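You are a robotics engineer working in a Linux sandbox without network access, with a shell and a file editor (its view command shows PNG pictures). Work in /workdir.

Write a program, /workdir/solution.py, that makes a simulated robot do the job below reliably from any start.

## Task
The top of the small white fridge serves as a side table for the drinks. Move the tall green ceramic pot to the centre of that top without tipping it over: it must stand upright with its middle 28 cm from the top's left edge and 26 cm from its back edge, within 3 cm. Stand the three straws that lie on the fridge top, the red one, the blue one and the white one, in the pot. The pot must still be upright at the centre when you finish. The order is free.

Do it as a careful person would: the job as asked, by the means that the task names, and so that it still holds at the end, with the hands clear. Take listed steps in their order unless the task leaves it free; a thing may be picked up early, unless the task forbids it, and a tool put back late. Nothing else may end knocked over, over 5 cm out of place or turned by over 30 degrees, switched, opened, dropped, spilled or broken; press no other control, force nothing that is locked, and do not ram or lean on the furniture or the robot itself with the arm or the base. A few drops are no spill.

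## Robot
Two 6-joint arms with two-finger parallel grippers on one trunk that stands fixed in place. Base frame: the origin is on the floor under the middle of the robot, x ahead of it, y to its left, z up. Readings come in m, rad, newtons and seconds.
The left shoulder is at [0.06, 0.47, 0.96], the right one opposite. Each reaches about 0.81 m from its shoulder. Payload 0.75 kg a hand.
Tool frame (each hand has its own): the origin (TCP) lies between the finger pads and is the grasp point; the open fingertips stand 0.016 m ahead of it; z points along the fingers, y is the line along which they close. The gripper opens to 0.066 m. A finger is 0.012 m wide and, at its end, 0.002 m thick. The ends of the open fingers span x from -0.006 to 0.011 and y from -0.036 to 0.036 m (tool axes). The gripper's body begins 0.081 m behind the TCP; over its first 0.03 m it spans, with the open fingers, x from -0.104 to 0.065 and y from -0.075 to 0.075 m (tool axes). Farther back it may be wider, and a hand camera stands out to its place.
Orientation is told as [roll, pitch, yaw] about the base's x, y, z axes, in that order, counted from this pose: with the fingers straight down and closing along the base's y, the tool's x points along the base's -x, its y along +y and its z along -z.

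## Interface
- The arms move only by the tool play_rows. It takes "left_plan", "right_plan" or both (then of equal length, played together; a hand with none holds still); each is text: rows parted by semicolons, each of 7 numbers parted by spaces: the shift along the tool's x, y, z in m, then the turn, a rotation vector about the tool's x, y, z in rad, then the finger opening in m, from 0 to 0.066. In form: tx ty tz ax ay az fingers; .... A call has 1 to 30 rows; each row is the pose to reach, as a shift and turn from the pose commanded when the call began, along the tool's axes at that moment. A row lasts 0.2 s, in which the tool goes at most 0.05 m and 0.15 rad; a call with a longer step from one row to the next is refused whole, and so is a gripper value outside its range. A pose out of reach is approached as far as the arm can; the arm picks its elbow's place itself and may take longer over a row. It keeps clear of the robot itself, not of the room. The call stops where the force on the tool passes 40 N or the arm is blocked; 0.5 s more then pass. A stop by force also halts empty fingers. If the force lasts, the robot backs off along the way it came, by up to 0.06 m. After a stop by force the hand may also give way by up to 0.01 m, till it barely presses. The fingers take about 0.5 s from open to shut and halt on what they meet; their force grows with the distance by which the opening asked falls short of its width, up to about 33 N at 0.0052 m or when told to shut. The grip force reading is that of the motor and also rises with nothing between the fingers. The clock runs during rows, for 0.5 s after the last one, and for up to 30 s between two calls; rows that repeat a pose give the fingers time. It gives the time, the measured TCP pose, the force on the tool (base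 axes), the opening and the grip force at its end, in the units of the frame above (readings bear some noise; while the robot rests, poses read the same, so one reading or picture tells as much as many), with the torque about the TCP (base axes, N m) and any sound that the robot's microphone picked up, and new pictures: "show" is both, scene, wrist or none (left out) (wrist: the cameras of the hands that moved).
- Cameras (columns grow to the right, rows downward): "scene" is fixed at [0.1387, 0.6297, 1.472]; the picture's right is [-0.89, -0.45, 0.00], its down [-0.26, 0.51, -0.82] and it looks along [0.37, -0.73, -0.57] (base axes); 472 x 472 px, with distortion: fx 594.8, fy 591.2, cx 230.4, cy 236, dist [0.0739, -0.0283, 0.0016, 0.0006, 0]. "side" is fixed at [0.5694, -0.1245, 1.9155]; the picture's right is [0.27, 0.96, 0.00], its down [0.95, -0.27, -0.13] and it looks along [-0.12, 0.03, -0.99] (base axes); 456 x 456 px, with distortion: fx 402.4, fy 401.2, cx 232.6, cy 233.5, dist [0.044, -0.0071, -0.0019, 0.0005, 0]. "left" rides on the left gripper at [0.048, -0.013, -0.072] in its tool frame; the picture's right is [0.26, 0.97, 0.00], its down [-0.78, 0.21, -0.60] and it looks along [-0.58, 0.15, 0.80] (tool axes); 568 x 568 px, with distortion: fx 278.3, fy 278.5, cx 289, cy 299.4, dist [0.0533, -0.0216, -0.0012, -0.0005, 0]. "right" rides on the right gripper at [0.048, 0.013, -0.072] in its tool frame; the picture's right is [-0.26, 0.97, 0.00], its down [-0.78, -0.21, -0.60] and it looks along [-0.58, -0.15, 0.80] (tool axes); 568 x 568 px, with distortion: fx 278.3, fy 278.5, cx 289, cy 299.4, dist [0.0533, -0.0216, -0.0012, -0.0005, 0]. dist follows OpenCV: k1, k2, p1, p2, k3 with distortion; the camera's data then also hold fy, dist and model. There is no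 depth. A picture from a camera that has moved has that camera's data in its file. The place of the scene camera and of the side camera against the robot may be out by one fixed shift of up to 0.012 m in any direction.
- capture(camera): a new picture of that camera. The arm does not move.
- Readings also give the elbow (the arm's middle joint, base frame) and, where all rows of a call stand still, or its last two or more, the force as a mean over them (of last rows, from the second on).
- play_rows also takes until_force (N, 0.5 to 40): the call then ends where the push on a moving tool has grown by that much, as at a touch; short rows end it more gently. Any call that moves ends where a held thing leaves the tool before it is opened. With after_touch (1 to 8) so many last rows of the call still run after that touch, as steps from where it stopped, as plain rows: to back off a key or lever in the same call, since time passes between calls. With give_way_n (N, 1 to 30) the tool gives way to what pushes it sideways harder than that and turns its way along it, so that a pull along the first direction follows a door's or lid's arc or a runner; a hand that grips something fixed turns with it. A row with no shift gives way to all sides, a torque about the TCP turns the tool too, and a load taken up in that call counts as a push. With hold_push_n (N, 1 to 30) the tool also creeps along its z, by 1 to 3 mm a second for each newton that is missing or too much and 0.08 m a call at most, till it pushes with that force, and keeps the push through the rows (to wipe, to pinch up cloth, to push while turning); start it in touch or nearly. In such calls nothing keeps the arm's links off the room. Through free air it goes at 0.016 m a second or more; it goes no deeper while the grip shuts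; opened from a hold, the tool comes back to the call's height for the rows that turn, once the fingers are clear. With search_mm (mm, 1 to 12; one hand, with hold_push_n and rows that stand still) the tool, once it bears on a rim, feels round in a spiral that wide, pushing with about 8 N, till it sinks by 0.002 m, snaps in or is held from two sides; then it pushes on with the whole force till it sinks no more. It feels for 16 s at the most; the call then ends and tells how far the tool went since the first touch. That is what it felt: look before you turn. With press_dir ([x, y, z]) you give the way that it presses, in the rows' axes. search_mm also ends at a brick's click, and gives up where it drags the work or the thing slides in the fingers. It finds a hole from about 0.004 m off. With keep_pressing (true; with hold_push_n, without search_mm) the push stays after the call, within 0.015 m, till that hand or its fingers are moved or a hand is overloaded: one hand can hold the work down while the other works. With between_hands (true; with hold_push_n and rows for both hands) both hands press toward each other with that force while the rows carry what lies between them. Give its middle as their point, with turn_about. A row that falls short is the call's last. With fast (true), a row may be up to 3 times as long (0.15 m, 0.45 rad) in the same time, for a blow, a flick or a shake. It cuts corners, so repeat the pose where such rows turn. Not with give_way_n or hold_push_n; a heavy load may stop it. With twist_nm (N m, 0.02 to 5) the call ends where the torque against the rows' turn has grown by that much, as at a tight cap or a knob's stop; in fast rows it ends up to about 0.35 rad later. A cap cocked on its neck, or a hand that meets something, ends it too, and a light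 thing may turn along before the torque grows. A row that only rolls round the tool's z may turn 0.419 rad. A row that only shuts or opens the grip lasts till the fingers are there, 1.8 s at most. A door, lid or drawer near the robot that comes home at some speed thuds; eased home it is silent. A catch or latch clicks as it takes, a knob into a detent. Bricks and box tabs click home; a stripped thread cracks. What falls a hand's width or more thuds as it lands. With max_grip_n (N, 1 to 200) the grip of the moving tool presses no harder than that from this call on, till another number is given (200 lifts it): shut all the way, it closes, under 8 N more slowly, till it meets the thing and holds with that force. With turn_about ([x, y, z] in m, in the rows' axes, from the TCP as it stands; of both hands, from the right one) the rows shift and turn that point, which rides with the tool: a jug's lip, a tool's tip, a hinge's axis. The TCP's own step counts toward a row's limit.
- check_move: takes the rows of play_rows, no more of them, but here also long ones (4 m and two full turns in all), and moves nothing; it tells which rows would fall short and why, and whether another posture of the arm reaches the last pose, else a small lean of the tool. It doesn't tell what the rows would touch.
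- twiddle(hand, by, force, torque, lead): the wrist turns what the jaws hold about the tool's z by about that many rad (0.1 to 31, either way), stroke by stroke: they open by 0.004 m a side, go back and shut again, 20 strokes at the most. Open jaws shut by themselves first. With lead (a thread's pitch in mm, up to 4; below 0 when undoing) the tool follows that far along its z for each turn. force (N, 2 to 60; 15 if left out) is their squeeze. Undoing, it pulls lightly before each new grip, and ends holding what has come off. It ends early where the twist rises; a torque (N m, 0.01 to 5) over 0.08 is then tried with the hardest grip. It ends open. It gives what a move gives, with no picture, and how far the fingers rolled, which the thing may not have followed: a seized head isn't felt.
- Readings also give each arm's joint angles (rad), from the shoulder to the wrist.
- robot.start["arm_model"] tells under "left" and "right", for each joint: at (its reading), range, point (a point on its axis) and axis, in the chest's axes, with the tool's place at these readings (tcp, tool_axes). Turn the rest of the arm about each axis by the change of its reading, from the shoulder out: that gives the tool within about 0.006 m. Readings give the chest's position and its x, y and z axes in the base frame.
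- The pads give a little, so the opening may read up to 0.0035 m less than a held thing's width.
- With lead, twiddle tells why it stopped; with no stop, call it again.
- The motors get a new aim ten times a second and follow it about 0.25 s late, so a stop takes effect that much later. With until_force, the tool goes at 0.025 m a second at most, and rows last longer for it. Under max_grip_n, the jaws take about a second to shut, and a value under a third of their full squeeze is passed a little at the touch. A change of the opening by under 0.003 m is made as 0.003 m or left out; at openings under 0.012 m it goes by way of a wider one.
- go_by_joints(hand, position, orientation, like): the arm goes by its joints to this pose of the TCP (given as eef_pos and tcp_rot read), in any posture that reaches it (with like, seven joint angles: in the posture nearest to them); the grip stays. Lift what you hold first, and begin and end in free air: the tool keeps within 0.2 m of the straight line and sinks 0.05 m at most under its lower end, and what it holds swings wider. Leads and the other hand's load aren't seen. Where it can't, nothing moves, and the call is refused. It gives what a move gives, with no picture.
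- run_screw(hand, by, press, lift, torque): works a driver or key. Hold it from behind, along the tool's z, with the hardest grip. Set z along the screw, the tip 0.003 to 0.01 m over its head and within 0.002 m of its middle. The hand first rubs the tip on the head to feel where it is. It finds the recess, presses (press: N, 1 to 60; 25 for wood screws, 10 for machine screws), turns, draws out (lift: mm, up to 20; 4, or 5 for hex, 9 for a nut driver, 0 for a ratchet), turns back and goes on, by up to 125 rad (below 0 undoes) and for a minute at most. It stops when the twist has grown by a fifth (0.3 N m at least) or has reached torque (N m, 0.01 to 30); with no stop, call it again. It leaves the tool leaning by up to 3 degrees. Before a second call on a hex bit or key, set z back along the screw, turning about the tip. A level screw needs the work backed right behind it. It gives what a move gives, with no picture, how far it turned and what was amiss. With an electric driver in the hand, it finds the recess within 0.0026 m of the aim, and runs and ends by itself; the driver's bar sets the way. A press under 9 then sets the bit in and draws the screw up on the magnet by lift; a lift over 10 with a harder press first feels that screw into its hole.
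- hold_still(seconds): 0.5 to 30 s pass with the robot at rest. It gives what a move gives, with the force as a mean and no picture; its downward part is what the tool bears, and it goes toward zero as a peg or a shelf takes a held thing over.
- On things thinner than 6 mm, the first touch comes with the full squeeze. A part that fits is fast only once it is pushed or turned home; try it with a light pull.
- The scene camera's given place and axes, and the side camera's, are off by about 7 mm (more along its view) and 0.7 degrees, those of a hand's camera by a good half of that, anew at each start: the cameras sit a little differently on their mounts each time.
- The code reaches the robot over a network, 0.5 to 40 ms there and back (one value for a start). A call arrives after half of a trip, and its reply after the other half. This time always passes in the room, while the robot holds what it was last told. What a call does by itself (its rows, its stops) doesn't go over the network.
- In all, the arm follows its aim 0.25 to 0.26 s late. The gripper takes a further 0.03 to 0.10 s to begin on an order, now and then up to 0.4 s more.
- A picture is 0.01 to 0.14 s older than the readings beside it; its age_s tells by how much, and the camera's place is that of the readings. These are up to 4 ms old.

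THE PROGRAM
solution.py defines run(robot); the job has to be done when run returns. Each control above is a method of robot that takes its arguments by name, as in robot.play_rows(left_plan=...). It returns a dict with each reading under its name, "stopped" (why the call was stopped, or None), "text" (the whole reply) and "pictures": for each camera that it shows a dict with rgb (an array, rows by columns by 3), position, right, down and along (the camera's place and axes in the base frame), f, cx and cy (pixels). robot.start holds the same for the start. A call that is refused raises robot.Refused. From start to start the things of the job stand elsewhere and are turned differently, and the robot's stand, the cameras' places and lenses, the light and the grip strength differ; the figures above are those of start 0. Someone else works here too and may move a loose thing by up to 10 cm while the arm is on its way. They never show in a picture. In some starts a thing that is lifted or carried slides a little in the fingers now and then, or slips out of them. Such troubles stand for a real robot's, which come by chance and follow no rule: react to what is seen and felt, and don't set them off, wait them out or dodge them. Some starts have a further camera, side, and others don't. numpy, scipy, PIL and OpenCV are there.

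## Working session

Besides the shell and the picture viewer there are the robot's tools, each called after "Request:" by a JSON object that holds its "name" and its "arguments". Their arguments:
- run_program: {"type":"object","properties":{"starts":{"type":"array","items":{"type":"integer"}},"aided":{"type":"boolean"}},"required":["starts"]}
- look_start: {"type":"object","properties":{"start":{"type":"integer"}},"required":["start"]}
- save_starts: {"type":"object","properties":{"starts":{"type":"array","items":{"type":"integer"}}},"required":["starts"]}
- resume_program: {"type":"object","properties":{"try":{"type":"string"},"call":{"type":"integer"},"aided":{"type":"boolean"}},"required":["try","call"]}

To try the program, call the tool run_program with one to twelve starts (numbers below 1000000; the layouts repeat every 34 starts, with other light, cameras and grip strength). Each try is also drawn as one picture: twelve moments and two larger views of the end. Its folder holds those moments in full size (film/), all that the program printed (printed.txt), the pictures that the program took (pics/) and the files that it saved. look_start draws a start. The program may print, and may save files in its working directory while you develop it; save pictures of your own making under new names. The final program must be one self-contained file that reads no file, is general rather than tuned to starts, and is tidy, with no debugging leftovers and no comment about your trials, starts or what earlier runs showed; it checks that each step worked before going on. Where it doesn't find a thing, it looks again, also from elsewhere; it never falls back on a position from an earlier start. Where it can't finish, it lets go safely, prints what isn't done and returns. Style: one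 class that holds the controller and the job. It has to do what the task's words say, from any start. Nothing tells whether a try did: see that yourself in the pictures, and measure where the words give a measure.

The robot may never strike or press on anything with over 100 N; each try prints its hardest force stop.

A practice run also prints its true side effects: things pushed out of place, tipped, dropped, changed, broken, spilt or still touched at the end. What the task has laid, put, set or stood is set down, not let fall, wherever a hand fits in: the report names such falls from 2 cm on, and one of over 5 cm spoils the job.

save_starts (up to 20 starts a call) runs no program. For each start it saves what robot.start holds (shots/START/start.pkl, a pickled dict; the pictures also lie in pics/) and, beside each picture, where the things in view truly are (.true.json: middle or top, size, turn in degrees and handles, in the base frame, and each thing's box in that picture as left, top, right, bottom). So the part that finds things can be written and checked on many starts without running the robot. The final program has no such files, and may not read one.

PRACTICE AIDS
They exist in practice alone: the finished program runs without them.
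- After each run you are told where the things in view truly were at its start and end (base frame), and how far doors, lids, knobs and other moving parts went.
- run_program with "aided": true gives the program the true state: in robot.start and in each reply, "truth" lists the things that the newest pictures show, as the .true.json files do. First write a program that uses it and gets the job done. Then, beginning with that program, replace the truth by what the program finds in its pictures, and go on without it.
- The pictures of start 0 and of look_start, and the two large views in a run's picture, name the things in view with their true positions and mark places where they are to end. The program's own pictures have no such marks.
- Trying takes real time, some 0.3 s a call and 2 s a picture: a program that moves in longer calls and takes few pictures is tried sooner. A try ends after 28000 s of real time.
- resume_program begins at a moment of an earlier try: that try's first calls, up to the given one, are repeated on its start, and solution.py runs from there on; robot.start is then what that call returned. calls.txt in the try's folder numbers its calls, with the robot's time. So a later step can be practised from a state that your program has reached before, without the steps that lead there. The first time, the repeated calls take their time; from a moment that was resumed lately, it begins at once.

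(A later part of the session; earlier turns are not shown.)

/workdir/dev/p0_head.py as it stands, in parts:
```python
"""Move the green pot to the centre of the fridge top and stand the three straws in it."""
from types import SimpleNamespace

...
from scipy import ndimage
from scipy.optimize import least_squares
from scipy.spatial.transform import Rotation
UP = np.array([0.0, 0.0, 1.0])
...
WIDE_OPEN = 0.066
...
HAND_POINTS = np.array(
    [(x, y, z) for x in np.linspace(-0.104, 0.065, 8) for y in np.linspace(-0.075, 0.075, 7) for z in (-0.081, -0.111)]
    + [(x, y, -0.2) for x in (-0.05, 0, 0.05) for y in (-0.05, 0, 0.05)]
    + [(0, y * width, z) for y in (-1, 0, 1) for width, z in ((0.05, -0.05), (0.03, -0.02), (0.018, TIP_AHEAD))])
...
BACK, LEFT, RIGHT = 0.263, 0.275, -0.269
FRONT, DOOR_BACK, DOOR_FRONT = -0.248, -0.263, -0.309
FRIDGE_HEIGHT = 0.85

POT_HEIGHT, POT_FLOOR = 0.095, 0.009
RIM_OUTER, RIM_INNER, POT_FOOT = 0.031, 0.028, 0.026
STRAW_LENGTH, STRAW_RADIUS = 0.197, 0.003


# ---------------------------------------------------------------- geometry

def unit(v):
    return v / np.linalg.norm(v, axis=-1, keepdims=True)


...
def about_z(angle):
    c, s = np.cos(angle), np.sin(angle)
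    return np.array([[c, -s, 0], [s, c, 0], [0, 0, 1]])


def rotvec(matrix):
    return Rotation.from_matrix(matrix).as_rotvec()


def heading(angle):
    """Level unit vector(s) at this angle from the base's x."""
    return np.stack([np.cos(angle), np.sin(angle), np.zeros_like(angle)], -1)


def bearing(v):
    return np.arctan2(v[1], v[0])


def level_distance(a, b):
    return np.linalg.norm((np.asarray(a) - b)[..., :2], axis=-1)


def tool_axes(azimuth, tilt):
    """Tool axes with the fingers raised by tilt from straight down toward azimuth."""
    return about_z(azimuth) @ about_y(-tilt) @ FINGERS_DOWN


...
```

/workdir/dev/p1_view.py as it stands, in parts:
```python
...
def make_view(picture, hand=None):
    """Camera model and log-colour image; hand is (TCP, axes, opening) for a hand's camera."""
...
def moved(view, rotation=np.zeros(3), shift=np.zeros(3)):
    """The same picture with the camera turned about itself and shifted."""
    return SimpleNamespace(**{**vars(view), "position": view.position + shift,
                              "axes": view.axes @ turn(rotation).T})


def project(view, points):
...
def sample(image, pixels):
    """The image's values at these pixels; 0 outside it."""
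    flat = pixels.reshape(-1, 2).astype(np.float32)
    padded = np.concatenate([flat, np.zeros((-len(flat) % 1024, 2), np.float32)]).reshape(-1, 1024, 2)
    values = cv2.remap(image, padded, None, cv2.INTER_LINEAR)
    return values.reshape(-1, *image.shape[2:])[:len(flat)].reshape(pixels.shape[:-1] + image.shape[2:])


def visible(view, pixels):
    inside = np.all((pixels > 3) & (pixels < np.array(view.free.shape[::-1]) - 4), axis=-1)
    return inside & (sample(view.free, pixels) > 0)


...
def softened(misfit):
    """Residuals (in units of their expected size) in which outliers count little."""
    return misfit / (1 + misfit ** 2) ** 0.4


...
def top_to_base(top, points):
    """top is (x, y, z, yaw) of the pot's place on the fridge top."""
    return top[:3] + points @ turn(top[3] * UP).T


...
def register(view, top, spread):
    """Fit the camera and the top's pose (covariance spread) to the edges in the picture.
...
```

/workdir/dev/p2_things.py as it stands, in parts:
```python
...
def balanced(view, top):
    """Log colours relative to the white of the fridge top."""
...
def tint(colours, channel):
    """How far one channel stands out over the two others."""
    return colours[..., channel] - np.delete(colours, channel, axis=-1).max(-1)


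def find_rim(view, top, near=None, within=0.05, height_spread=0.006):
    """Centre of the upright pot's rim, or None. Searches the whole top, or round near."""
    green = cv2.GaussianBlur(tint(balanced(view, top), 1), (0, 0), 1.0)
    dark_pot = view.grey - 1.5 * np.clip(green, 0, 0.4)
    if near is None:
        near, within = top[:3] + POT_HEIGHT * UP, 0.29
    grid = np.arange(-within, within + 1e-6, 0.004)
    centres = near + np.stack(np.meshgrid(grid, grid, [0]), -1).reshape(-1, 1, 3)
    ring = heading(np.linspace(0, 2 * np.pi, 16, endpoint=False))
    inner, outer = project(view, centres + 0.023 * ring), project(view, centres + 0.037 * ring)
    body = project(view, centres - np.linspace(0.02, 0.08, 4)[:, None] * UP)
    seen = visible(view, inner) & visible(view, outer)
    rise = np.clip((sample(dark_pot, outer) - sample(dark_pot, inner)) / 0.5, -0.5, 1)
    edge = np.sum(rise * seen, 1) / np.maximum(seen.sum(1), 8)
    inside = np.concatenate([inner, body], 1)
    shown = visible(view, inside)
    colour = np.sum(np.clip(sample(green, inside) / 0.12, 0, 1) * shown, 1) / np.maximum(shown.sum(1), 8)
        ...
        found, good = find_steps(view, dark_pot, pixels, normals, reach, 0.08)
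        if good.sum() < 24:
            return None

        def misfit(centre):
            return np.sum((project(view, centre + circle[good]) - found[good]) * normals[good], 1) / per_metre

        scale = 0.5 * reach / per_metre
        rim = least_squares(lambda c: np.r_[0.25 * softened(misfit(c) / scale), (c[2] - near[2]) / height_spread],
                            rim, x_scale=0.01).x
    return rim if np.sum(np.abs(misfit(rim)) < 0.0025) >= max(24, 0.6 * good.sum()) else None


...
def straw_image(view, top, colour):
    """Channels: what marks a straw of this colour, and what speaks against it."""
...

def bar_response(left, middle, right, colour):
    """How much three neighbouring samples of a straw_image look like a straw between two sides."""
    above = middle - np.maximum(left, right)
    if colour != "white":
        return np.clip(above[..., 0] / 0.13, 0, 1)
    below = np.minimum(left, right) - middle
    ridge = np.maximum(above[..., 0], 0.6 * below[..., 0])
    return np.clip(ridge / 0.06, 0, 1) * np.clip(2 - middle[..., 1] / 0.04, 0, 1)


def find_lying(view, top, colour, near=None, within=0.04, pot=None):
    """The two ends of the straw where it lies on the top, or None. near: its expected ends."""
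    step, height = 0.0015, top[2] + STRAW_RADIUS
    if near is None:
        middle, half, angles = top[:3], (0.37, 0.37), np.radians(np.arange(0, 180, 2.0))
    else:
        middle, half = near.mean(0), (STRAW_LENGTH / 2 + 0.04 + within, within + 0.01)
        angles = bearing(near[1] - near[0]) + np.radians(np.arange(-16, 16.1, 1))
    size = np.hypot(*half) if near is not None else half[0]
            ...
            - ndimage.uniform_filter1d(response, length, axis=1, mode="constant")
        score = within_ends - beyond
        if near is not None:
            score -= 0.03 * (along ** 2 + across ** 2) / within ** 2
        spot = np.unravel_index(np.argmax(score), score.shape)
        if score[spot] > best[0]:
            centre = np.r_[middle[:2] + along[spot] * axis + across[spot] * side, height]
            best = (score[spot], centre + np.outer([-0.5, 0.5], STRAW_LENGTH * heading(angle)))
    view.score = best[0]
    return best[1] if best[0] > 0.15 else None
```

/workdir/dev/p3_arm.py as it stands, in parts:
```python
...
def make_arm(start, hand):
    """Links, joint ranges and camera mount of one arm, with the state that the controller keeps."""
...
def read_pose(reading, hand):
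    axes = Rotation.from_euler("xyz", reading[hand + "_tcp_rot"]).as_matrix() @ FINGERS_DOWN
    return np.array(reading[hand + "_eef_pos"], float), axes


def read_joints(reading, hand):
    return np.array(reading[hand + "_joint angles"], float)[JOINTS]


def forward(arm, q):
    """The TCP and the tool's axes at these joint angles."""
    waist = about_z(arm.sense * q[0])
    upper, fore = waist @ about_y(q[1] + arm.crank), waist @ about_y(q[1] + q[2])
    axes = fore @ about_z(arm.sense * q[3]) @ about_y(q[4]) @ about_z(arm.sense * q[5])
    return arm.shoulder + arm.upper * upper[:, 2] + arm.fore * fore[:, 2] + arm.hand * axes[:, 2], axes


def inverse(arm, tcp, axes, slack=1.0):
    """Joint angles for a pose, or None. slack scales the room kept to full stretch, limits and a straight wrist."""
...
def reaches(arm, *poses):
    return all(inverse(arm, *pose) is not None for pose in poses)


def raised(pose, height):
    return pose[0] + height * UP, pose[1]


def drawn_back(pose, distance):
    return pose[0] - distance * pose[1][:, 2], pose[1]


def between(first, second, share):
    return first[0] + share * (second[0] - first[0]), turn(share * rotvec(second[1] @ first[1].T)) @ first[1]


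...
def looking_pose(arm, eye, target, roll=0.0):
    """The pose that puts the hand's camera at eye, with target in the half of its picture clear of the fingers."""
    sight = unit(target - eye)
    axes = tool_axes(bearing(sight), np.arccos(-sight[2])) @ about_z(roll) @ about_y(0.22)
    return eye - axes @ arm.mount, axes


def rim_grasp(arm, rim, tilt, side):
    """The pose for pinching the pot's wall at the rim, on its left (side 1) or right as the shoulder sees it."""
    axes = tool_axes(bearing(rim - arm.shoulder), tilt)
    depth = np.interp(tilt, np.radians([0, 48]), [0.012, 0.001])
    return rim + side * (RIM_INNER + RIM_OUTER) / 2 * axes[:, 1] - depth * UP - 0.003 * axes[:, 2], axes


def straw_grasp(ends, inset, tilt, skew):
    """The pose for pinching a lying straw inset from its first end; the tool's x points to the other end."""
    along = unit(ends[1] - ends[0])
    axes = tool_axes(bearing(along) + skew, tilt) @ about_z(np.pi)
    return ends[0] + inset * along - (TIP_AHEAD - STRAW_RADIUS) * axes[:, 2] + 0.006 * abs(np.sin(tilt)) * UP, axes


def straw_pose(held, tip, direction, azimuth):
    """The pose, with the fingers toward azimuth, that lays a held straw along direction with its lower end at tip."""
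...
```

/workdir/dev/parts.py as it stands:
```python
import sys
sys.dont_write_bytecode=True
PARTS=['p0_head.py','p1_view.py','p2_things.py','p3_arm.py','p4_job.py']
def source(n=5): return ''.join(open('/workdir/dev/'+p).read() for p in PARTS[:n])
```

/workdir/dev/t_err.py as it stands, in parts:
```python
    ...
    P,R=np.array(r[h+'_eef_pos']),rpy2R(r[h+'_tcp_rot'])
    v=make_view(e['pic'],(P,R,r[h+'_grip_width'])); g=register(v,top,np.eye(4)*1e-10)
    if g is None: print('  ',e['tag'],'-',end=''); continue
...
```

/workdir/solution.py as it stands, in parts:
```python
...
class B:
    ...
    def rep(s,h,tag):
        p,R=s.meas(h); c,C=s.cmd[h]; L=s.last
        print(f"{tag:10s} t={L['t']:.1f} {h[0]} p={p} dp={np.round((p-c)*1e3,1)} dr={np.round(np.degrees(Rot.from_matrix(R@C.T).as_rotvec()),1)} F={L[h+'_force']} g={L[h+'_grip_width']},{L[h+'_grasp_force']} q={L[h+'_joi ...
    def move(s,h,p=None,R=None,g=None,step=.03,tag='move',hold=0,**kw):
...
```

```bash
cd /workdir/dev
python3 - <<'EOF'
s=open('p2_things.py').read()
old=s[s.index('def find_rim'):s.index('    ring = heading(np.linspace(0, 2 * np.pi, 16')]
new='''def find_rim(view, top, near=None):
    """Centre of the upright pot's rim, or None. Searches the whole top, or the line of sight round near."""
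    green = cv2.GaussianBlur(tint(balanced(view, top), 1), (0, 0), 1.0)
    dark_pot = view.grey - 1.5 * np.clip(green, 0, 0.4)
    if near is None:
        near, within, plane, depth_spread = top[:3] + POT_HEIGHT * UP, 0.29, np.eye(3), 0.006
    else:
        sight = unit(near - view.position)
        sideways = unit(np.cross(view.axes[1], sight))
        within, plane, depth_spread = 0.048, np.array([sideways, np.cross(sight, sideways), sight]), 0.012
    grid = np.arange(-within, within + 1e-6, 0.004 if within > 0.1 else 0.002)
    centres = near + np.stack(np.meshgrid(grid, grid, [0]), -1).reshape(-1, 1, 3) @ plane
'''
s=s.replace(old,new)
s=s.replace('''        rim = least_squares(lambda c: np.r_[0.25 * softened(misfit(c) / scale), (c[2] - near[2]) / height_spread],
                            rim, x_scale=0.01).x''','''        rim = least_squares(lambda c: np.r_[0.25 * softened(misfit(c) / scale), (c - near) @ plane[2] / depth_spread],
                            rim, x_scale=0.01).x''')
s=s.replace('''        return np.clip(above[..., 0] / 0.13, 0, 1)''','''        return saturated(above[..., 0] / 0.13)''')
s=s.replace('''    return np.clip(ridge / 0.06, 0, 1) * np.clip''','''    return saturated(ridge / 0.06) * np.clip''')
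s=s.replace('''def bar_response(''','''def saturated(x):
    x = np.maximum(x, 0)
    return np.minimum(x, 0.8) + 0.2 * x / (x + 2)


def bar_response(''')
s=s.replace("    view.score = best[0]\n","")
s+='''def find_upright(view, top, colour, start, end, slack):
    """Sight a straw that runs from about start to about end; slack is how far off each of the two may be.

    Returns the two points moved across the view onto the straw, and the point where it ends; or None.
    """
    step, gap = 0.001, 6
    length, along = np.linalg.norm(end - start), unit(end - start)
    side = unit(np.cross(along, (start + end) / 2 - view.position))
    run = np.arange(0, length + 0.05, step)
    width = round((max(slack) * 1.4 + 0.02) / step)
    pixels = project(view, start + run[:, None, None] * along + np.arange(-width, width + 1)[:, None] * step * side)
    strip = cv2.blur(sample(straw_image(view, top, colour), pixels), (1, 3))
    seen = visible(view, pixels)
    seen &= np.roll(seen, gap, 1) & np.roll(seen, -gap, 1)
    response = bar_response(np.roll(strip, gap, 1), strip, np.roll(strip, -gap, 1), colour) * seen
    first, last = (np.arange(-reach, reach + 1e-6, step) for reach in slack)
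    offsets = first[:, None, None] + (last[:, None] - first[:, None, None]) * run / length
    spots = np.stack(np.broadcast_arrays(offsets / step + width, np.arange(len(run))), -1)
    profiles = sample(response.astype(np.float32), spots)
    score = profiles[..., run < length - 0.01].mean(-1)
    best = np.unravel_index(np.argmax(score - 0.05 * ((first[:, None] / slack[0]) ** 2 + (last / slack[1]) ** 2)),
                            score.shape)
    if score[best] < 0.3:
        return None
    stop = np.argmax(np.cumsum(profiles[best] - 0.5 * score[best]))
    return (start + first[best[0]] * side, end + last[best[1]] * side,
            start + run[stop] * along + offsets[best][stop] * side)


def triangulate(sightings, start, end):
    """The line seen in several pictures, as two points abreast of start and end. sightings: (camera, p, q, ...)."""
    along = unit(end - start)
    normals = np.array([unit(np.cross(p - camera, q - camera)) for camera, p, q, *_ in sightings])
    cameras = np.array([sighting[0] for sighting in sightings])
    system = np.vstack([normals, along, 0.05 * np.eye(3)])
    return np.array([point + np.linalg.lstsq(system, np.r_[np.sum(normals * (cameras - point), 1), np.zeros(4)],
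                                             rcond=None)[0] for point in (start, end)])


def nearest_on_line(line, camera, point):
    """The point of the line that is nearest to the camera's ray through point."""
    along = unit(line[1] - line[0])
    run = np.linalg.lstsq(np.c_[along, camera - point], camera - line[0], rcond=None)[0][0]
    return line[0] + run * along


'''
open('p2_things.py','w').write(s)
EOF
cat > p4_job.py <<'EOF'
# ---------------------------------------------------------------- the job

class Job:
    """The controller of the two arms, and the job. A step that goes wrong raises RuntimeError."""

    def __init__(self, robot):
        self.robot, self.reading = robot, robot.start
        self.left, self.right = make_arm(robot.start, "left"), make_arm(robot.start, "right")
        self.top = np.array([0.6, -0.08, FRIDGE_HEIGHT, 0.0])
        self.pot = None  # centre of the rim
        self.standing = {}  # colour: two points on that straw in the pot

    # ------------------------------------------------------------ moving

    def pose(self, arm):
        return read_pose(self.reading, arm.name)

    def joints(self, arm):
        return read_joints(self.reading, arm.name)

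    def play(self, arm, aims, **options):
        """Command these joint angles one after another, in steps that the robot accepts."""
        steps = [arm.aim]
        for aim in aims:
            count = max(1, *np.ceil(gap(forward(arm, steps[-1]), forward(arm, aim)) / [0.042, 0.125]))
            steps += list(np.linspace(steps[-1], aim, int(count) + 1)[1:])
        for first in range(1, len(steps), 22):
            origin, axes = forward(arm, arm.aim)
            poses = [forward(arm, q) for q in steps[first:first + 22]]
            rows = [np.r_[(tcp - origin) @ axes, rotvec(axes.T @ turned), arm.opening] for tcp, turned in poses]
            plan = ";".join(" ".join(f"{value:.5f}" for value in row) for row in rows)
            self.reading = self.robot.play_rows(**{arm.name + "_plan": plan}, **options)
            if self.reading["stopped"]:
                arm.aim = self.joints(arm)
                raise RuntimeError(f"the {arm.name} arm was stopped: {self.reading['stopped']}")
            arm.aim = steps[first:first + 22][-1]

    def follow(self, arm, path, pace):
        """Go along path (share of the way -> joints) at pace (m a row), aiming ahead of each joint by its lag."""
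        probe = [forward(arm, path(share)) for share in np.linspace(0, 1, 11)]
        distance, angle = sum(map(gap, probe, probe[1:]))
        count = int(np.ceil(1.5 * max(distance, 0.3 * angle, 1e-6) / pace))
        anchor = self.joints(arm)
        lead, way, aims = arm.aim - anchor, np.full(6, -1), []
        for share in (1 - np.cos(np.pi * np.arange(1, count + 1) / count)) / 2:
            q = path(share)
            moving = np.abs(q - anchor) > 0.002
            way[moving] = (q < anchor)[moving]
            anchor[moving], lead[moving] = q[moving], arm.lag[way[moving], moving]
            aims.append(np.clip(q + lead, *arm.limits))
        self.play(arm, aims)
        moved_joints = way >= 0
        lag = np.clip(arm.aim - self.joints(arm), -0.05, 0.05)
        arm.lag[way[moved_joints], moved_joints] = lag[moved_joints]

    def line(self, arm, pose, pace=GENTLE, within=None):
        """Move straight to pose; with within (m), correct until the TCP reads that close."""
        for _ in range(4 if within else 1):
            start = forward(arm, self.joints(arm))
            path = [inverse(arm, *between(start, pose, share), slack=0) for share in np.linspace(0, 1, 21)]
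            if any(q is None for q in path) or np.abs(np.diff(path, axis=0)).max() > 0.5:
                raise RuntimeError(f"the {arm.name} arm can't reach along that line")
            self.follow(arm, interp1d(np.linspace(0, 1, 21), path, axis=0), pace)
            if within and np.all(gap(self.pose(arm), pose) < [within, 0.03]):
                return

    def headroom(self, arm, pose):
        """How far the hand at pose, with a straw that it holds, stays over all that lies under it."""
        points = HAND_POINTS if arm.load != "straw" else np.vstack([HAND_POINTS, np.linspace(*arm.held, 12)])
        points = pose[0] + points @ pose[1].T
        local = (points - self.top[:3]) @ about_z(self.top[3])
        ground = np.where(local[:, 1] > LEFT + 0.02, COUNTER_THINGS, POT_HEIGHT if self.pot is None else 0.0)
        if self.pot is not None:
            straws = [(point, 0.02) for line in self.standing.values() for point in np.linspace(*line, 5)]
            for point, radius in [(self.pot, RIM_OUTER + 0.012)] + straws:
                ground = np.maximum(ground, (level_distance(points, point) < radius) * (point[2] - self.top[2]))
        return np.min(local[:, 2] - ground)

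    def swing(self, arm, pose):
        """Go to pose by the joints, in an arc high enough to clear everything."""
        start, end = self.joints(arm), inverse(arm, *pose, slack=0)
        if end is None:
            raise RuntimeError(f"the {arm.name} arm can't reach that pose")
        if np.abs(end - start).max() < 0.03:
            return

        def arc(height):
            return lambda share: start + share * (end - start) - height * np.sin(np.pi * share) * np.eye(6)[1]

        def room(height):
            shares = np.linspace(0.1, 0.9, 25)
            return min(min(self.headroom(arm, forward(arm, arc(height)(share))) for share in shares), 0.035)

        self.follow(arm, arc(max((0, 0.1, 0.2, 0.3, 0.45), key=lambda height: room(height) - 0.01 * height)), BRISK)

    def touch_down(self, arm, height):
        """Sink in small steps until the TCP, at about this height, stops following."""
        heights = [self.pose(arm)[0][2]]
        while heights[-1] > height - 0.025 and len(heights) < 24:
            aim = inverse(arm, *raised(forward(arm, arm.aim), -0.003), slack=0)
            if aim is None:
                break
            self.play(arm, [aim])
            heights.append(self.pose(arm)[0][2])
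            if len(heights) > 2 and heights[-3] - heights[-1] < 0.002 and heights[-1] < height + 0.014:
                return
        raise RuntimeError("no touch where the top should be")

    def grip(self, arm, opening, **options):
        arm.opening = opening
        self.play(arm, [arm.aim], **options)

    def holds(self, arm):
        return 0.0008 < self.reading[arm.name + "_grip_width"] < 0.012

    def rest(self, arm):
        """The left hand waits over the counter, the right one where it overlooks the top."""
        arm.opening = WIDE_OPEN
        if arm is self.left:
            self.swing(arm, (np.array([0.30, 0.58, self.top[2] + 0.29]), tool_axes(0.4, 0)))
        else:
            self.swing(arm, self.overview(arm, (-0.20, -0.21, 0.38), (-0.02, -0.10, 0)))

    # ------------------------------------------------------------ looking

    def overview(self, arm, eye, target):
        """The looking pose for eye and target, given from the pot's place; eye is drawn in until it's in reach."""
        eye, target = top_to_base(self.top, np.array([eye, target]))
        poses = [looking_pose(arm, eye + share * (arm.shoulder + 0.3 * UP - eye), target)
                 for share in np.arange(0, 0.5, 0.05)]
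        return next((pose for pose in poses if reaches(arm, pose)), poses[-1])

    def view_of(self, camera, picture):
        if camera not in ("left", "right"):
            return make_view(picture)
        return make_view(picture, (*read_pose(self.reading, camera), self.reading[camera + "_grip_width"]))

    def look(self, camera):
        return self.view_of(camera, self.robot.capture(camera=camera)["pictures"][camera])

    def look_at_top(self, camera):
        """A new view whose camera has been fitted to the top's edges, or None."""
        fit = register(self.look(camera), self.top, 1e-10 * np.eye(4))
        return fit and fit[0]

    def find_top(self):
        spread, pictures = np.diag([0.15, 0.15, 0.01, 0.1]) ** 2, self.robot.start["pictures"]
        found = False
        for camera in ("scene", "right", "left", "side"):
            fit = camera in pictures and register(self.view_of(camera, pictures[camera]), self.top, spread)
            if fit:
                _, self.top, spread, _ = fit
                found = True
        if not found:
            raise RuntimeError("the fridge top isn't seen")

    def surveys(self):
        """Fitted views of the top, the handiest first."""
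        self.rest(self.left)
        self.rest(self.right)
        for camera in ("right", "side", "scene"):
            view = camera in self.robot.start["pictures"] and self.look_at_top(camera)
            if view:
                yield view
        for arm, eye, target in ((self.left, (-0.20, 0.22, 0.38), (-0.02, 0.02, 0)),
                                 (self.right, (-0.28, 0.0, 0.36), (0, 0.02, 0)),
                                 (self.right, (-0.06, -0.30, 0.30), (0.06, -0.10, 0)),
                                 (self.left, (-0.33, 0.10, 0.33), (-0.12, 0, 0))):
            self.swing(arm, self.overview(arm, eye, target))
            view = self.look_at_top(arm.name)
            self.rest(arm)
            if view:
                yield view

    def find_pot(self):
        """Locate the pot's rim, from two views that agree if there are such."""
        rims = []
        for view in self.surveys():
            rim = find_rim(view, self.top)
            if rim is not None:
                agreeing = [other for other in rims if level_distance(rim, other) < 0.015]
                rims.append(rim)
                if agreeing:
                    rims = agreeing + [rim]
                    break
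        else:
            rims = rims[:1]
        if not rims:
            raise RuntimeError("the pot isn't seen upright on the top")
        self.pot = np.r_[np.mean(rims, 0)[:2], self.top[2] + POT_HEIGHT]

    def find_straw(self, colour):
        for view in self.surveys():
            ends = find_lying(view, self.top, colour, pot=self.pot) if view.on_hand or colour != "white" else None
            if ends is not None:
                return ends
        raise RuntimeError(f"the {colour} straw isn't seen on the top")

    def watch_pot(self, azimuth):
        """A level look at the pot from the left hand, toward azimuth, with the camera fitted to the rim."""
        poses = (looking_pose(self.left, self.pot - distance * heading(azimuth) + height * UP, self.pot + 0.06 * UP, roll)
                 for roll in (0, -np.pi / 2) for height in (0.15, 0.12) for distance in (0.28, 0.31))
        pose = next((pose for pose in poses if reaches(self.left, pose)), None)
        if pose is None:
            return None
        self.swing(self.left, pose)
        view = self.look("left")
        fit = register(view, self.top, 1e-10 * np.eye(4))
        view = fit[0] if fit else view
        rim = find_rim(view, self.top, self.pot)
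        return view if rim is None else moved(view, shift=self.pot - rim)

    def sight(self, colour, start, end, slack):
        """Measure an upright straw from two sides: its line abreast of start and end, and where it ends."""
        sightings = []
        for azimuth in np.radians([-75, -15, -45]):
            view = self.watch_pot(azimuth)
            found = view and find_upright(view, self.top, colour, start, end, slack)
            if found:
                sightings.append((view.position, *found))
            if len(sightings) == 2:
                line = triangulate(sightings, start, end)
                return line, [nearest_on_line(line, sighting[0], sighting[3]) for sighting in sightings]
        return None

    # ------------------------------------------------------------ the pot

    def pot_tilt(self, arm, rims, side):
        """The least tilt of the fingers with which the arm can hold the pot at all these places, or None."""
        for tilt in np.radians(np.arange(10, 57, 2)):
            grasps = [rim_grasp(arm, rim, tilt, side) for rim in rims]
            if all(reaches(arm, grasp, raised(grasp, POT_LIFT), drawn_back(grasp, 0.10)) for grasp in grasps):
                return tilt
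        return None

    def plan_pot(self):
        """The arm, tilt, side and destination of the next carry: to the centre, or into the right arm's reach."""
        goal = self.top[:3] + POT_HEIGHT * UP
        plans = []
        for side in (1, -1):
            tilt = self.pot_tilt(self.right, [self.pot, goal], side)
            if tilt is not None:
                plans.append((tilt - np.radians(48), self.right, tilt, side, goal))
            for x in (-0.14, -0.10):
                for y in (0.02, 0.06, 0.10):
                    relay = top_to_base(self.top, np.array([x, y, POT_HEIGHT]))
                    tilts = self.pot_tilt(self.left, [self.pot, relay], side), self.pot_tilt(self.right, [relay], side)
                    if None not in tilts:
                        plans.append((0.05 + 0.1 * max(tilts), self.left, tilts[0], side, relay))
        if not plans:
            raise RuntimeError("the pot is out of reach")
        return min(plans, key=lambda plan: plan[0])[1:]

    def move_pot(self):
        arm, tilt, side, destination = self.plan_pot()
        rim = self.pot
        arm.opening = 0.045
        self.swing(arm, drawn_back(rim_grasp(arm, rim, tilt, side), 0.10))
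        for distance in (0.04, 0.0):
            seen = find_rim(self.look(arm.name), self.top, rim)
            if seen is None or np.linalg.norm(seen - rim) > (0.035 if distance else 0.015):
                raise RuntimeError("the pot isn't where it was")
            rim = seen
            self.line(arm, drawn_back(rim_grasp(arm, rim, tilt, side), distance), within=0.004)
        self.grip(arm, 0.0, max_grip_n=200)
        if not self.holds(arm):
            raise RuntimeError("the fingers missed the pot's wall")
        arm.load = "pot"
        tcp, axes = self.pose(arm)
        swivel = about_z(bearing(destination - arm.shoulder) - bearing(rim - arm.shoulder))
        placed = rim + destination - self.pot + swivel @ (tcp - rim), swivel @ axes
        self.line(arm, raised((tcp, axes), POT_LIFT), SLOW, within=0.005)
        self.line(arm, raised(placed, POT_LIFT), GENTLE, within=0.004)
        self.line(arm, raised(placed, 0.010), SLOW)
        self.touch_down(arm, tcp[2])
        self.grip(arm, 0.04)
        arm.load, self.pot = None, destination
        self.line(arm, drawn_back(raised(self.pose(arm), 0.02), 0.07))

    # ------------------------------------------------------------ the straws

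    def insertion(self, held, azimuth, aside=0.0):
        """Poses for a held straw: hanging over the pot, and leaning away from the hand just over its floor."""
        away, middle = heading(azimuth), self.pot + aside * heading(azimuth + np.pi / 2)
        foot = middle - 0.007 * away + (POT_FLOOR + 0.004 - POT_HEIGHT) * UP
        return (straw_pose(held, middle + 0.025 * UP, -UP, azimuth),
                straw_pose(held, foot, unit(-UP - 0.17 * away), azimuth))

    def plan_straw(self, ends):
        """How the right hand best takes this straw: (ends, the held one first; inset, tilt, skew; azimuth at the pot)."""
        arm, plans = self.right, []
        radial = bearing(self.pot - arm.shoulder)
        for order, inset, tilt, skew in product((1, -1), (0.04, 0.06, 0.025), np.radians([10, 15, 5, 20, 25, 30]),
                                                np.radians([0, -7, 7])):
            grasp = straw_grasp(ends[::order], inset, tilt, skew)
            if not reaches(arm, grasp, raised(grasp, 0.03), drawn_back(grasp, 0.10)):
                continue
            if self.headroom(arm, raised(grasp, 0.001)) < 0:
                continue
            held = (ends[::order] - grasp[0]) @ straw_grasp(ends[::order], inset, tilt, 0)[1]
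            for offset in np.radians([20, 10, 30, 0, -10, -20]):
                if reaches(arm, *self.insertion(held, radial + offset)):
                    cost = 20 * abs(inset - 0.04) + abs(tilt - 0.2) + 3 * abs(skew) + 0.5 * abs(offset - 0.35)
                    plans.append((cost, ends[::order], (inset, tilt, skew), radial + offset))
                    break
        if not plans:
            raise RuntimeError("the straw is out of reach")
        return min(plans, key=lambda plan: plan[0])[1:]

    def pick_straw(self, arm, colour, ends, style):
        arm.opening = WIDE_OPEN
        self.swing(arm, drawn_back(straw_grasp(ends, *style), 0.10))
        for distance in (0.035, 0.012):
            seen = find_lying(self.look(arm.name), self.top, colour, ends, 0.04 if distance > 0.02 else 0.02, self.pot)
            if seen is None:
                raise RuntimeError(f"the {colour} straw isn't where it was")
            ends = seen
            grasp = straw_grasp(ends, *style)
            arm.opening = 0.045 if distance > 0.02 else 0.03
            self.line(arm, raised(grasp, distance), within=0.003)
        self.touch_down(arm, grasp[0][2])
        self.grip(arm, 0.0, max_grip_n=STRAW_GRIP)
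        if not self.holds(arm):
            raise RuntimeError(f"the fingers missed the {colour} straw")
        tcp, axes = self.pose(arm)
        held = (ends - [0, 0, grasp[0][2] - tcp[2]] - tcp) @ axes
        arm.load, arm.held = "straw", held * [1, 0, 1]
        self.line(arm, drawn_back(raised(self.pose(arm), 0.03), 0.07))

    def stand_straw(self, colour):
        arm = self.right
        ends, style, azimuth = self.plan_straw(self.find_straw(colour))
        self.pick_straw(arm, colour, ends, style)
        aside = (0.0, 0.012, -0.012)[len(self.standing)]
        hover, _ = self.insertion(arm.held, azimuth, aside)
        self.swing(arm, hover)
        self.line(arm, hover, within=0.004)
        tcp, axes = self.pose(arm)
        upper, tip = tcp + arm.held @ axes.T
        along = unit(tip - upper)
        found = self.sight(colour, upper + (style[0] + 0.02) * along, tip, (0.025, 0.06))
        if found:
            line, tips = found
            tip, along = np.mean(tips, 0), unit(line[1] - line[0])
            arm.held = (np.array([tip - STRAW_LENGTH * along, tip]) - tcp) @ axes
        hover, inside = self.insertion(arm.held, azimuth, aside)
        self.line(arm, hover, within=0.003)
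        self.look("left")
        self.line(arm, between(hover, inside, 0.5), SLOW, within=0.003)
        self.look("left")
        self.line(arm, inside, SLOW, within=0.003)
        self.look("left")
        self.grip(arm, 0.03)
        arm.load = None
        self.line(arm, drawn_back(raised(self.pose(arm), 0.02), 0.08))
        found = self.sight(colour, self.pot, self.pot + 0.085 * UP, (0.03, 0.085))
        self.standing[colour] = found[0] if found else np.array([self.pot, self.pot + 0.09 * UP + 0.07 * heading(azimuth)])

    # ------------------------------------------------------------ the whole

    def run(self):
        self.find_top()
        for _ in range(5):
            self.find_pot()
            if level_distance(self.pot, self.top[:3]) < 0.012:
                break
            self.move_pot()
        for colour in ("white", "red", "blue"):
            self.stand_straw(colour)
        self.find_pot()


def run(robot):
    Job(robot).run()
EOF
python3 - <<'EOF'
s=open('p0_head.py').read()
s=s.replace("from types import SimpleNamespace","from itertools import product\nfrom types import SimpleNamespace")
s=s.replace("from scipy.optimize","from scipy.interpolate import interp1d\nfrom scipy.optimize")
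s=s.replace("FRIDGE_HEIGHT = 0.85\n","FRIDGE_HEIGHT = 0.85\nCOUNTER_THINGS = 0.12  # height over the top that is kept free on the counter to its left\n")
s=s.replace("STRAW_LENGTH, STRAW_RADIUS = 0.197, 0.003\n","""STRAW_LENGTH, STRAW_RADIUS = 0.197, 0.003

BRISK, GENTLE, SLOW = 0.036, 0.018, 0.009  # m a row
POT_LIFT = 0.018
STRAW_GRIP = 12  # N
""")
open('p0_head.py','w').write(s)
EOF
cat > harness.py <<'EOF'


# ================================================================ development harness
import pickle as _pk, time as _tm, traceback as _tb
np.set_printoptions(suppress=True, linewidth=220, precision=4)
_LOG = []
_plain_run = run
def _fmt(v):
    if v is None: return 'None'
    if isinstance(v, SimpleNamespace): return getattr(v, 'name', 'view')
    if isinstance(v, (tuple, list)): return '(' + ','.join(_fmt(x) for x in v) + ')'
    if isinstance(v, np.ndarray): return '' if v.shape in ((3, 3), (4, 4)) else str(np.round(v, 4).tolist()).replace(' ', '')
    if isinstance(v, float): return '%.4f' % v
    return str(v)
class _Rec:
    def __init__(s, r): s._r = r; s.start = r.start; s.Refused = r.Refused; s.n = 0; s.t = 0; s.pic = -1
    def __getattr__(s, name):
        f = getattr(s._r, name)
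        def g(**kw):
            out = f(**kw); s.n += 1; s.t = out.get('t', s.t)
            _LOG.append(('call', s.n, name, kw, out))
            if out.get('stopped'): print('   STOP', s.n, out['stopped'], '|', out['text'][:300].replace('\n', ' '))
            return out
        return g
def run(robot):
    rec = _Rec(robot); G = globals()
    def wrap_fn(name):
        f = G[name]
        def g(*a, **k):
            t = _tm.process_time(); out = f(*a, **k)
            _LOG.append(('fn', rec.n, name, (a[0].position, a[0].axes, a[1:], k), None if name == 'register' else out))
            shown = out if name != 'register' or out is None else np.round(np.degrees(out[3]), 1)
            print('  #%d %s %s -> %s (%.1fs)' % (rec.n, name, _fmt([x for x in a[2:3] if isinstance(x, str)]), _fmt(shown), _tm.process_time() - t))
            return out
        G[name] = g
    def wrap_m(name, after=None):
        f = getattr(Job, name, None)
        if f is None: return
        def g(self, *a, **k):
            if after is None: print('#%d t=%.0f %s %s' % (rec.n, rec.t, name, _fmt(a)))
            n0 = rec.n
            out = f(self, *a, **k)
            if after and rec.n > n0: print('  #%d %s %s' % (rec.n, name, after(self, a, out, rec.n - n0)))
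            _LOG.append(('job', rec.n, name, dict(top=self.top, pot=self.pot, standing=dict(self.standing), held=getattr(self.right, 'held', None)), None))
            return out
        setattr(Job, name, g)
    def moved_(self, a, out, n):
        arm, pose = a[:2]; p = self.pose(arm)
        return '%s n=%d p=%s err=%s %.1fdeg F=%s g=%s' % (arm.name[0], n, _fmt(p[0]), np.round((p[0] - pose[0]) * 1e3, 1), np.degrees(gap(p, pose)[1]), self.reading[arm.name + '_force'], self.reading[arm.name + '_grip_width'])
    def state_(self, a, out, n):
        arm = a[0]; return '%s n=%d p=%s F=%s g=%s/%s arg=%s' % (arm.name[0], n, _fmt(self.pose(arm)[0]), self.reading[arm.name + '_force'], self.reading[arm.name + '_grip_width'], self.reading[arm.name + '_grasp_force'], _fmt(a[1:]))
    for n in ('register', 'find_rim', 'find_lying', 'find_upright'): wrap_fn(n)
    for n in ('line', 'swing'): wrap_m(n, moved_)
    for n in ('touch_down', 'grip'): wrap_m(n, state_)
    wrap_m('sight', lambda self, a, out, n: '%s prior %s -> %s' % (a[0], _fmt(a[1:3]), _fmt(out)))
    wrap_m('find_pot', lambda self, a, out, n: 'pot %s top %s' % (_fmt(self.pot), _fmt(self.top)))
    for n in ('move_pot', 'stand_straw', 'pick_straw', 'shift_straw', 'recover', 'find_straw'): wrap_m(n)
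    try:
        _plain_run(rec)
    except Exception:
        _tb.print_exc(file=__import__('sys').stdout)
    finally:
        print('calls', rec.n, 't', rec.t)
        _pk.dump(dict(start=robot.start, log=_LOG), open('log.pkl', 'wb'))
EOF
cat > build.py <<'EOF'
import sys
from parts import source
s=source()
if 'final' not in sys.argv: s+=open('/workdir/dev/harness.py').read()
compile(s,'solution.py','exec')
open('/workdir/solution.py','w').write(s); print(len(s.splitlines()),'lines')
EOF
python3 -B build.py; python3 -m pyflakes /workdir/solution.py 2>&1 | head; df -h /workdir | tail -1
```

```text
988 lines
python3.13: No module named pyflakes
/dev/vda        252G  1.6G   80G   2% /
```

Request:
{"name": "run_program", "arguments": {"starts": [2], "aided": true}}

```text
start 2: the program ran to its end; ended at 265 s after 162 calls; force stops 0; side effects: long straw broken; long straw broken; long straw broken; picture: runs/005_start2/film.png
truly, at the start (base frame, m): straw cup middle [0.541, -0.004, 0.898], turned -81.0 degrees; fridge top top [0.6, -0.06, 0.85], turned -90.0 degrees; straw middle [0.578, -0.15, 0.853], turned -90.0 degrees; straw cup top [0.541, -0.004, 0.859], turned -81.0 degrees; straw middle [0.578, -0.22, 0.853], turned -90.0 degrees; straw middle [0.598, -0.29, 0.853], turned -90.0 degrees; sponge middle [0.402, 0.571, 0.926]; dish brush middle [0.38, 0.41, 0.93], turned -85.0 degrees; dish cloth middle [0.572, 0.438, 0.911], its own corners [[0.445, 0.556, 0.913], [0.452, 0.319, 0.911], [0.692, 0.325, 0.911], [0.684, 0.562, 0.911]], 100% lying open
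truly, at the end (base frame, m): straw cup middle [0.604, -0.062, 0.898], turned -90.0 degrees; fridge top top [0.6, -0.06, 0.85], turned -90.0 degrees; straw middle [0.61, -0.037, 0.944], turned 180.0 degrees; straw cup top [0.604, -0.062, 0.859], turned -90.0 degrees; straw middle [0.618, -0.041, 0.945], turned -174.0 degrees; straw middle [0.614, -0.039, 0.943], turned 171.0 degrees; sponge middle [0.402, 0.571, 0.926]; dish brush middle [0.38, 0.41, 0.93], turned -85.0 degrees; dish cloth middle [0.572, 0.438, 0.911], its own corners [[0.445, 0.556, 0.913], [0.452, 0.319, 0.911], [0.692, 0.325, 0.911], [0.684, 0.562, 0.911]], 100% lying open
truly, parts that move: spray bottle trigger turns from 0 (shut) to 20 (open) degrees: -0 at the start, -0 to -0 on the way, -0 at the end
4] 1.2deg F=[-18.5, 6.6, -4.4] g=0.0661
  #139 register () -> [0.6,1.1,1.1] (0.2s)
  #139 find_rim () -> [0.6019,-0.0549,0.9524] (0.0s)
  #139 find_upright (blue) -> ([0.6085,-0.0658,1.1122],[0.6102,-0.0652,0.9752],[0.6102,-0.0652,0.9752]) (0.0s)
  #140 swing l n=1 p=[0.4162,-0.0,1.0809] err=[  3.6  -2.2 -23.2] 2.5deg F=[9.6, -20.6, 3.6] g=0.0661
  #141 register () -> [-1.4,-0.4,-0.5] (0.3s)
  #141 find_rim () -> [0.6019,-0.0568,0.9531] (0.0s)
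  #141 find_upright (blue) -> ([0.6102,-0.0626,1.1122],[0.609,-0.0665,0.9753],[0.6091,-0.0664,0.9782]) (0.0s)
  #141 sight blue prior ([0.6095,-0.0655,1.1122],[0.6093,-0.0655,0.9753]) -> ([[0.6073,-0.0619,1.1122],[0.6107,-0.0669,0.9752]],([0.6108,-0.0669,0.9745],[0.6107,-0.0668,0.9776]))
  #142 line r n=1 p=[0.6037,-0.0826,1.1344] err=[-1.4 -0.6  1.5] 0.5deg F=[1.4, 3.1, 5.8] g=0.0035
  #147 line r n=4 p=[0.6103,-0.0745,1.0812] err=[-0.1 -0.8  1.6] 1.0deg F=[14.4, 7.5, -3.7] g=0.0035
  #150 line r n=2 p=[0.6162,-0.0646,1.0248] err=[ 0.5  0.9 -1.5] 0.2deg F=[-15.5, -8.2, 1.9] g=0.0035
  #152 grip r n=1 p=[0.6153,-0.0633,1.0237] F=[-8.4, -4.9, 2.6] g=0.0296/0.0 arg=(0.0300)
  #153 line r n=1 p=[0.5776,-0.1276,1.0757] err=[ 2.1 -0.3  5. ] 0.8deg F=[19.9, 10.5, -0.7] g=0.0296
  #154 swing l n=1 p=[0.5601,0.1338,1.103] err=[ 0.3  0.5 -1.1] 0.3deg F=[-20.4, 6.7, -5.7] g=0.0661
  #155 register () -> [0.7,1.1,1.0] (0.3s)
  #155 find_rim () -> [0.6025,-0.0551,0.9525] (0.0s)
  #155 find_upright (blue) -> ([0.6276,-0.0516,0.95],[0.6708,-0.0391,1.035],[0.6632,-0.0413,1.02]) (0.1s)
  #156 swing l n=1 p=[0.4111,0.0029,1.1045] err=[-1.5  0.7  0.4] 0.2deg F=[6.6, -13.0, -0.2] g=0.0661
  #157 register () -> [-1.4,-0.2,-0.4] (0.3s)
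  #157 find_rim () -> [0.6015,-0.0566,0.9538] (0.0s)
  #157 find_upright (blue) -> ([0.6043,-0.0413,0.95],[0.6145,-0.0005,1.035],[0.6151,0.0019,1.04]) (0.0s)
  #157 sight blue prior ([0.5997,-0.0597,0.95],[0.5997,-0.0597,1.035]) -> ([[0.619,-0.0403,0.95],[0.6404,0.0012,1.0349]],([0.6399,0.0002,1.033],[0.6403,0.0009,1.0345]))
  #159 swing l n=2 p=[0.2971,0.5752,1.1574] err=[-2.9 -4.8 12.4] 2.9deg F=[11.6, 3.6, 8.4] g=0.0661
  #160 swing r n=1 p=[0.4642,-0.2493,1.1853] err=[ 0.4 -1.9  5.9] 1.2deg F=[3.4, 0.6, -5.8] g=0.0655
  #161 register () -> [-1.3,0.2,3.1] (0.3s)
  #161 find_rim () -> [0.5994,-0.0602,0.9499] (0.2s)
  #162 register () -> [-0.3,-0.1,0.1] (0.2s)
  #162 find_rim () -> [0.5999,-0.0595,0.9503] (0.2s)
  #162 find_pot pot [0.5997,-0.0599,0.95] top [0.6007,-0.0608,0.855,-0.0016]
calls 162 t 264.0
```

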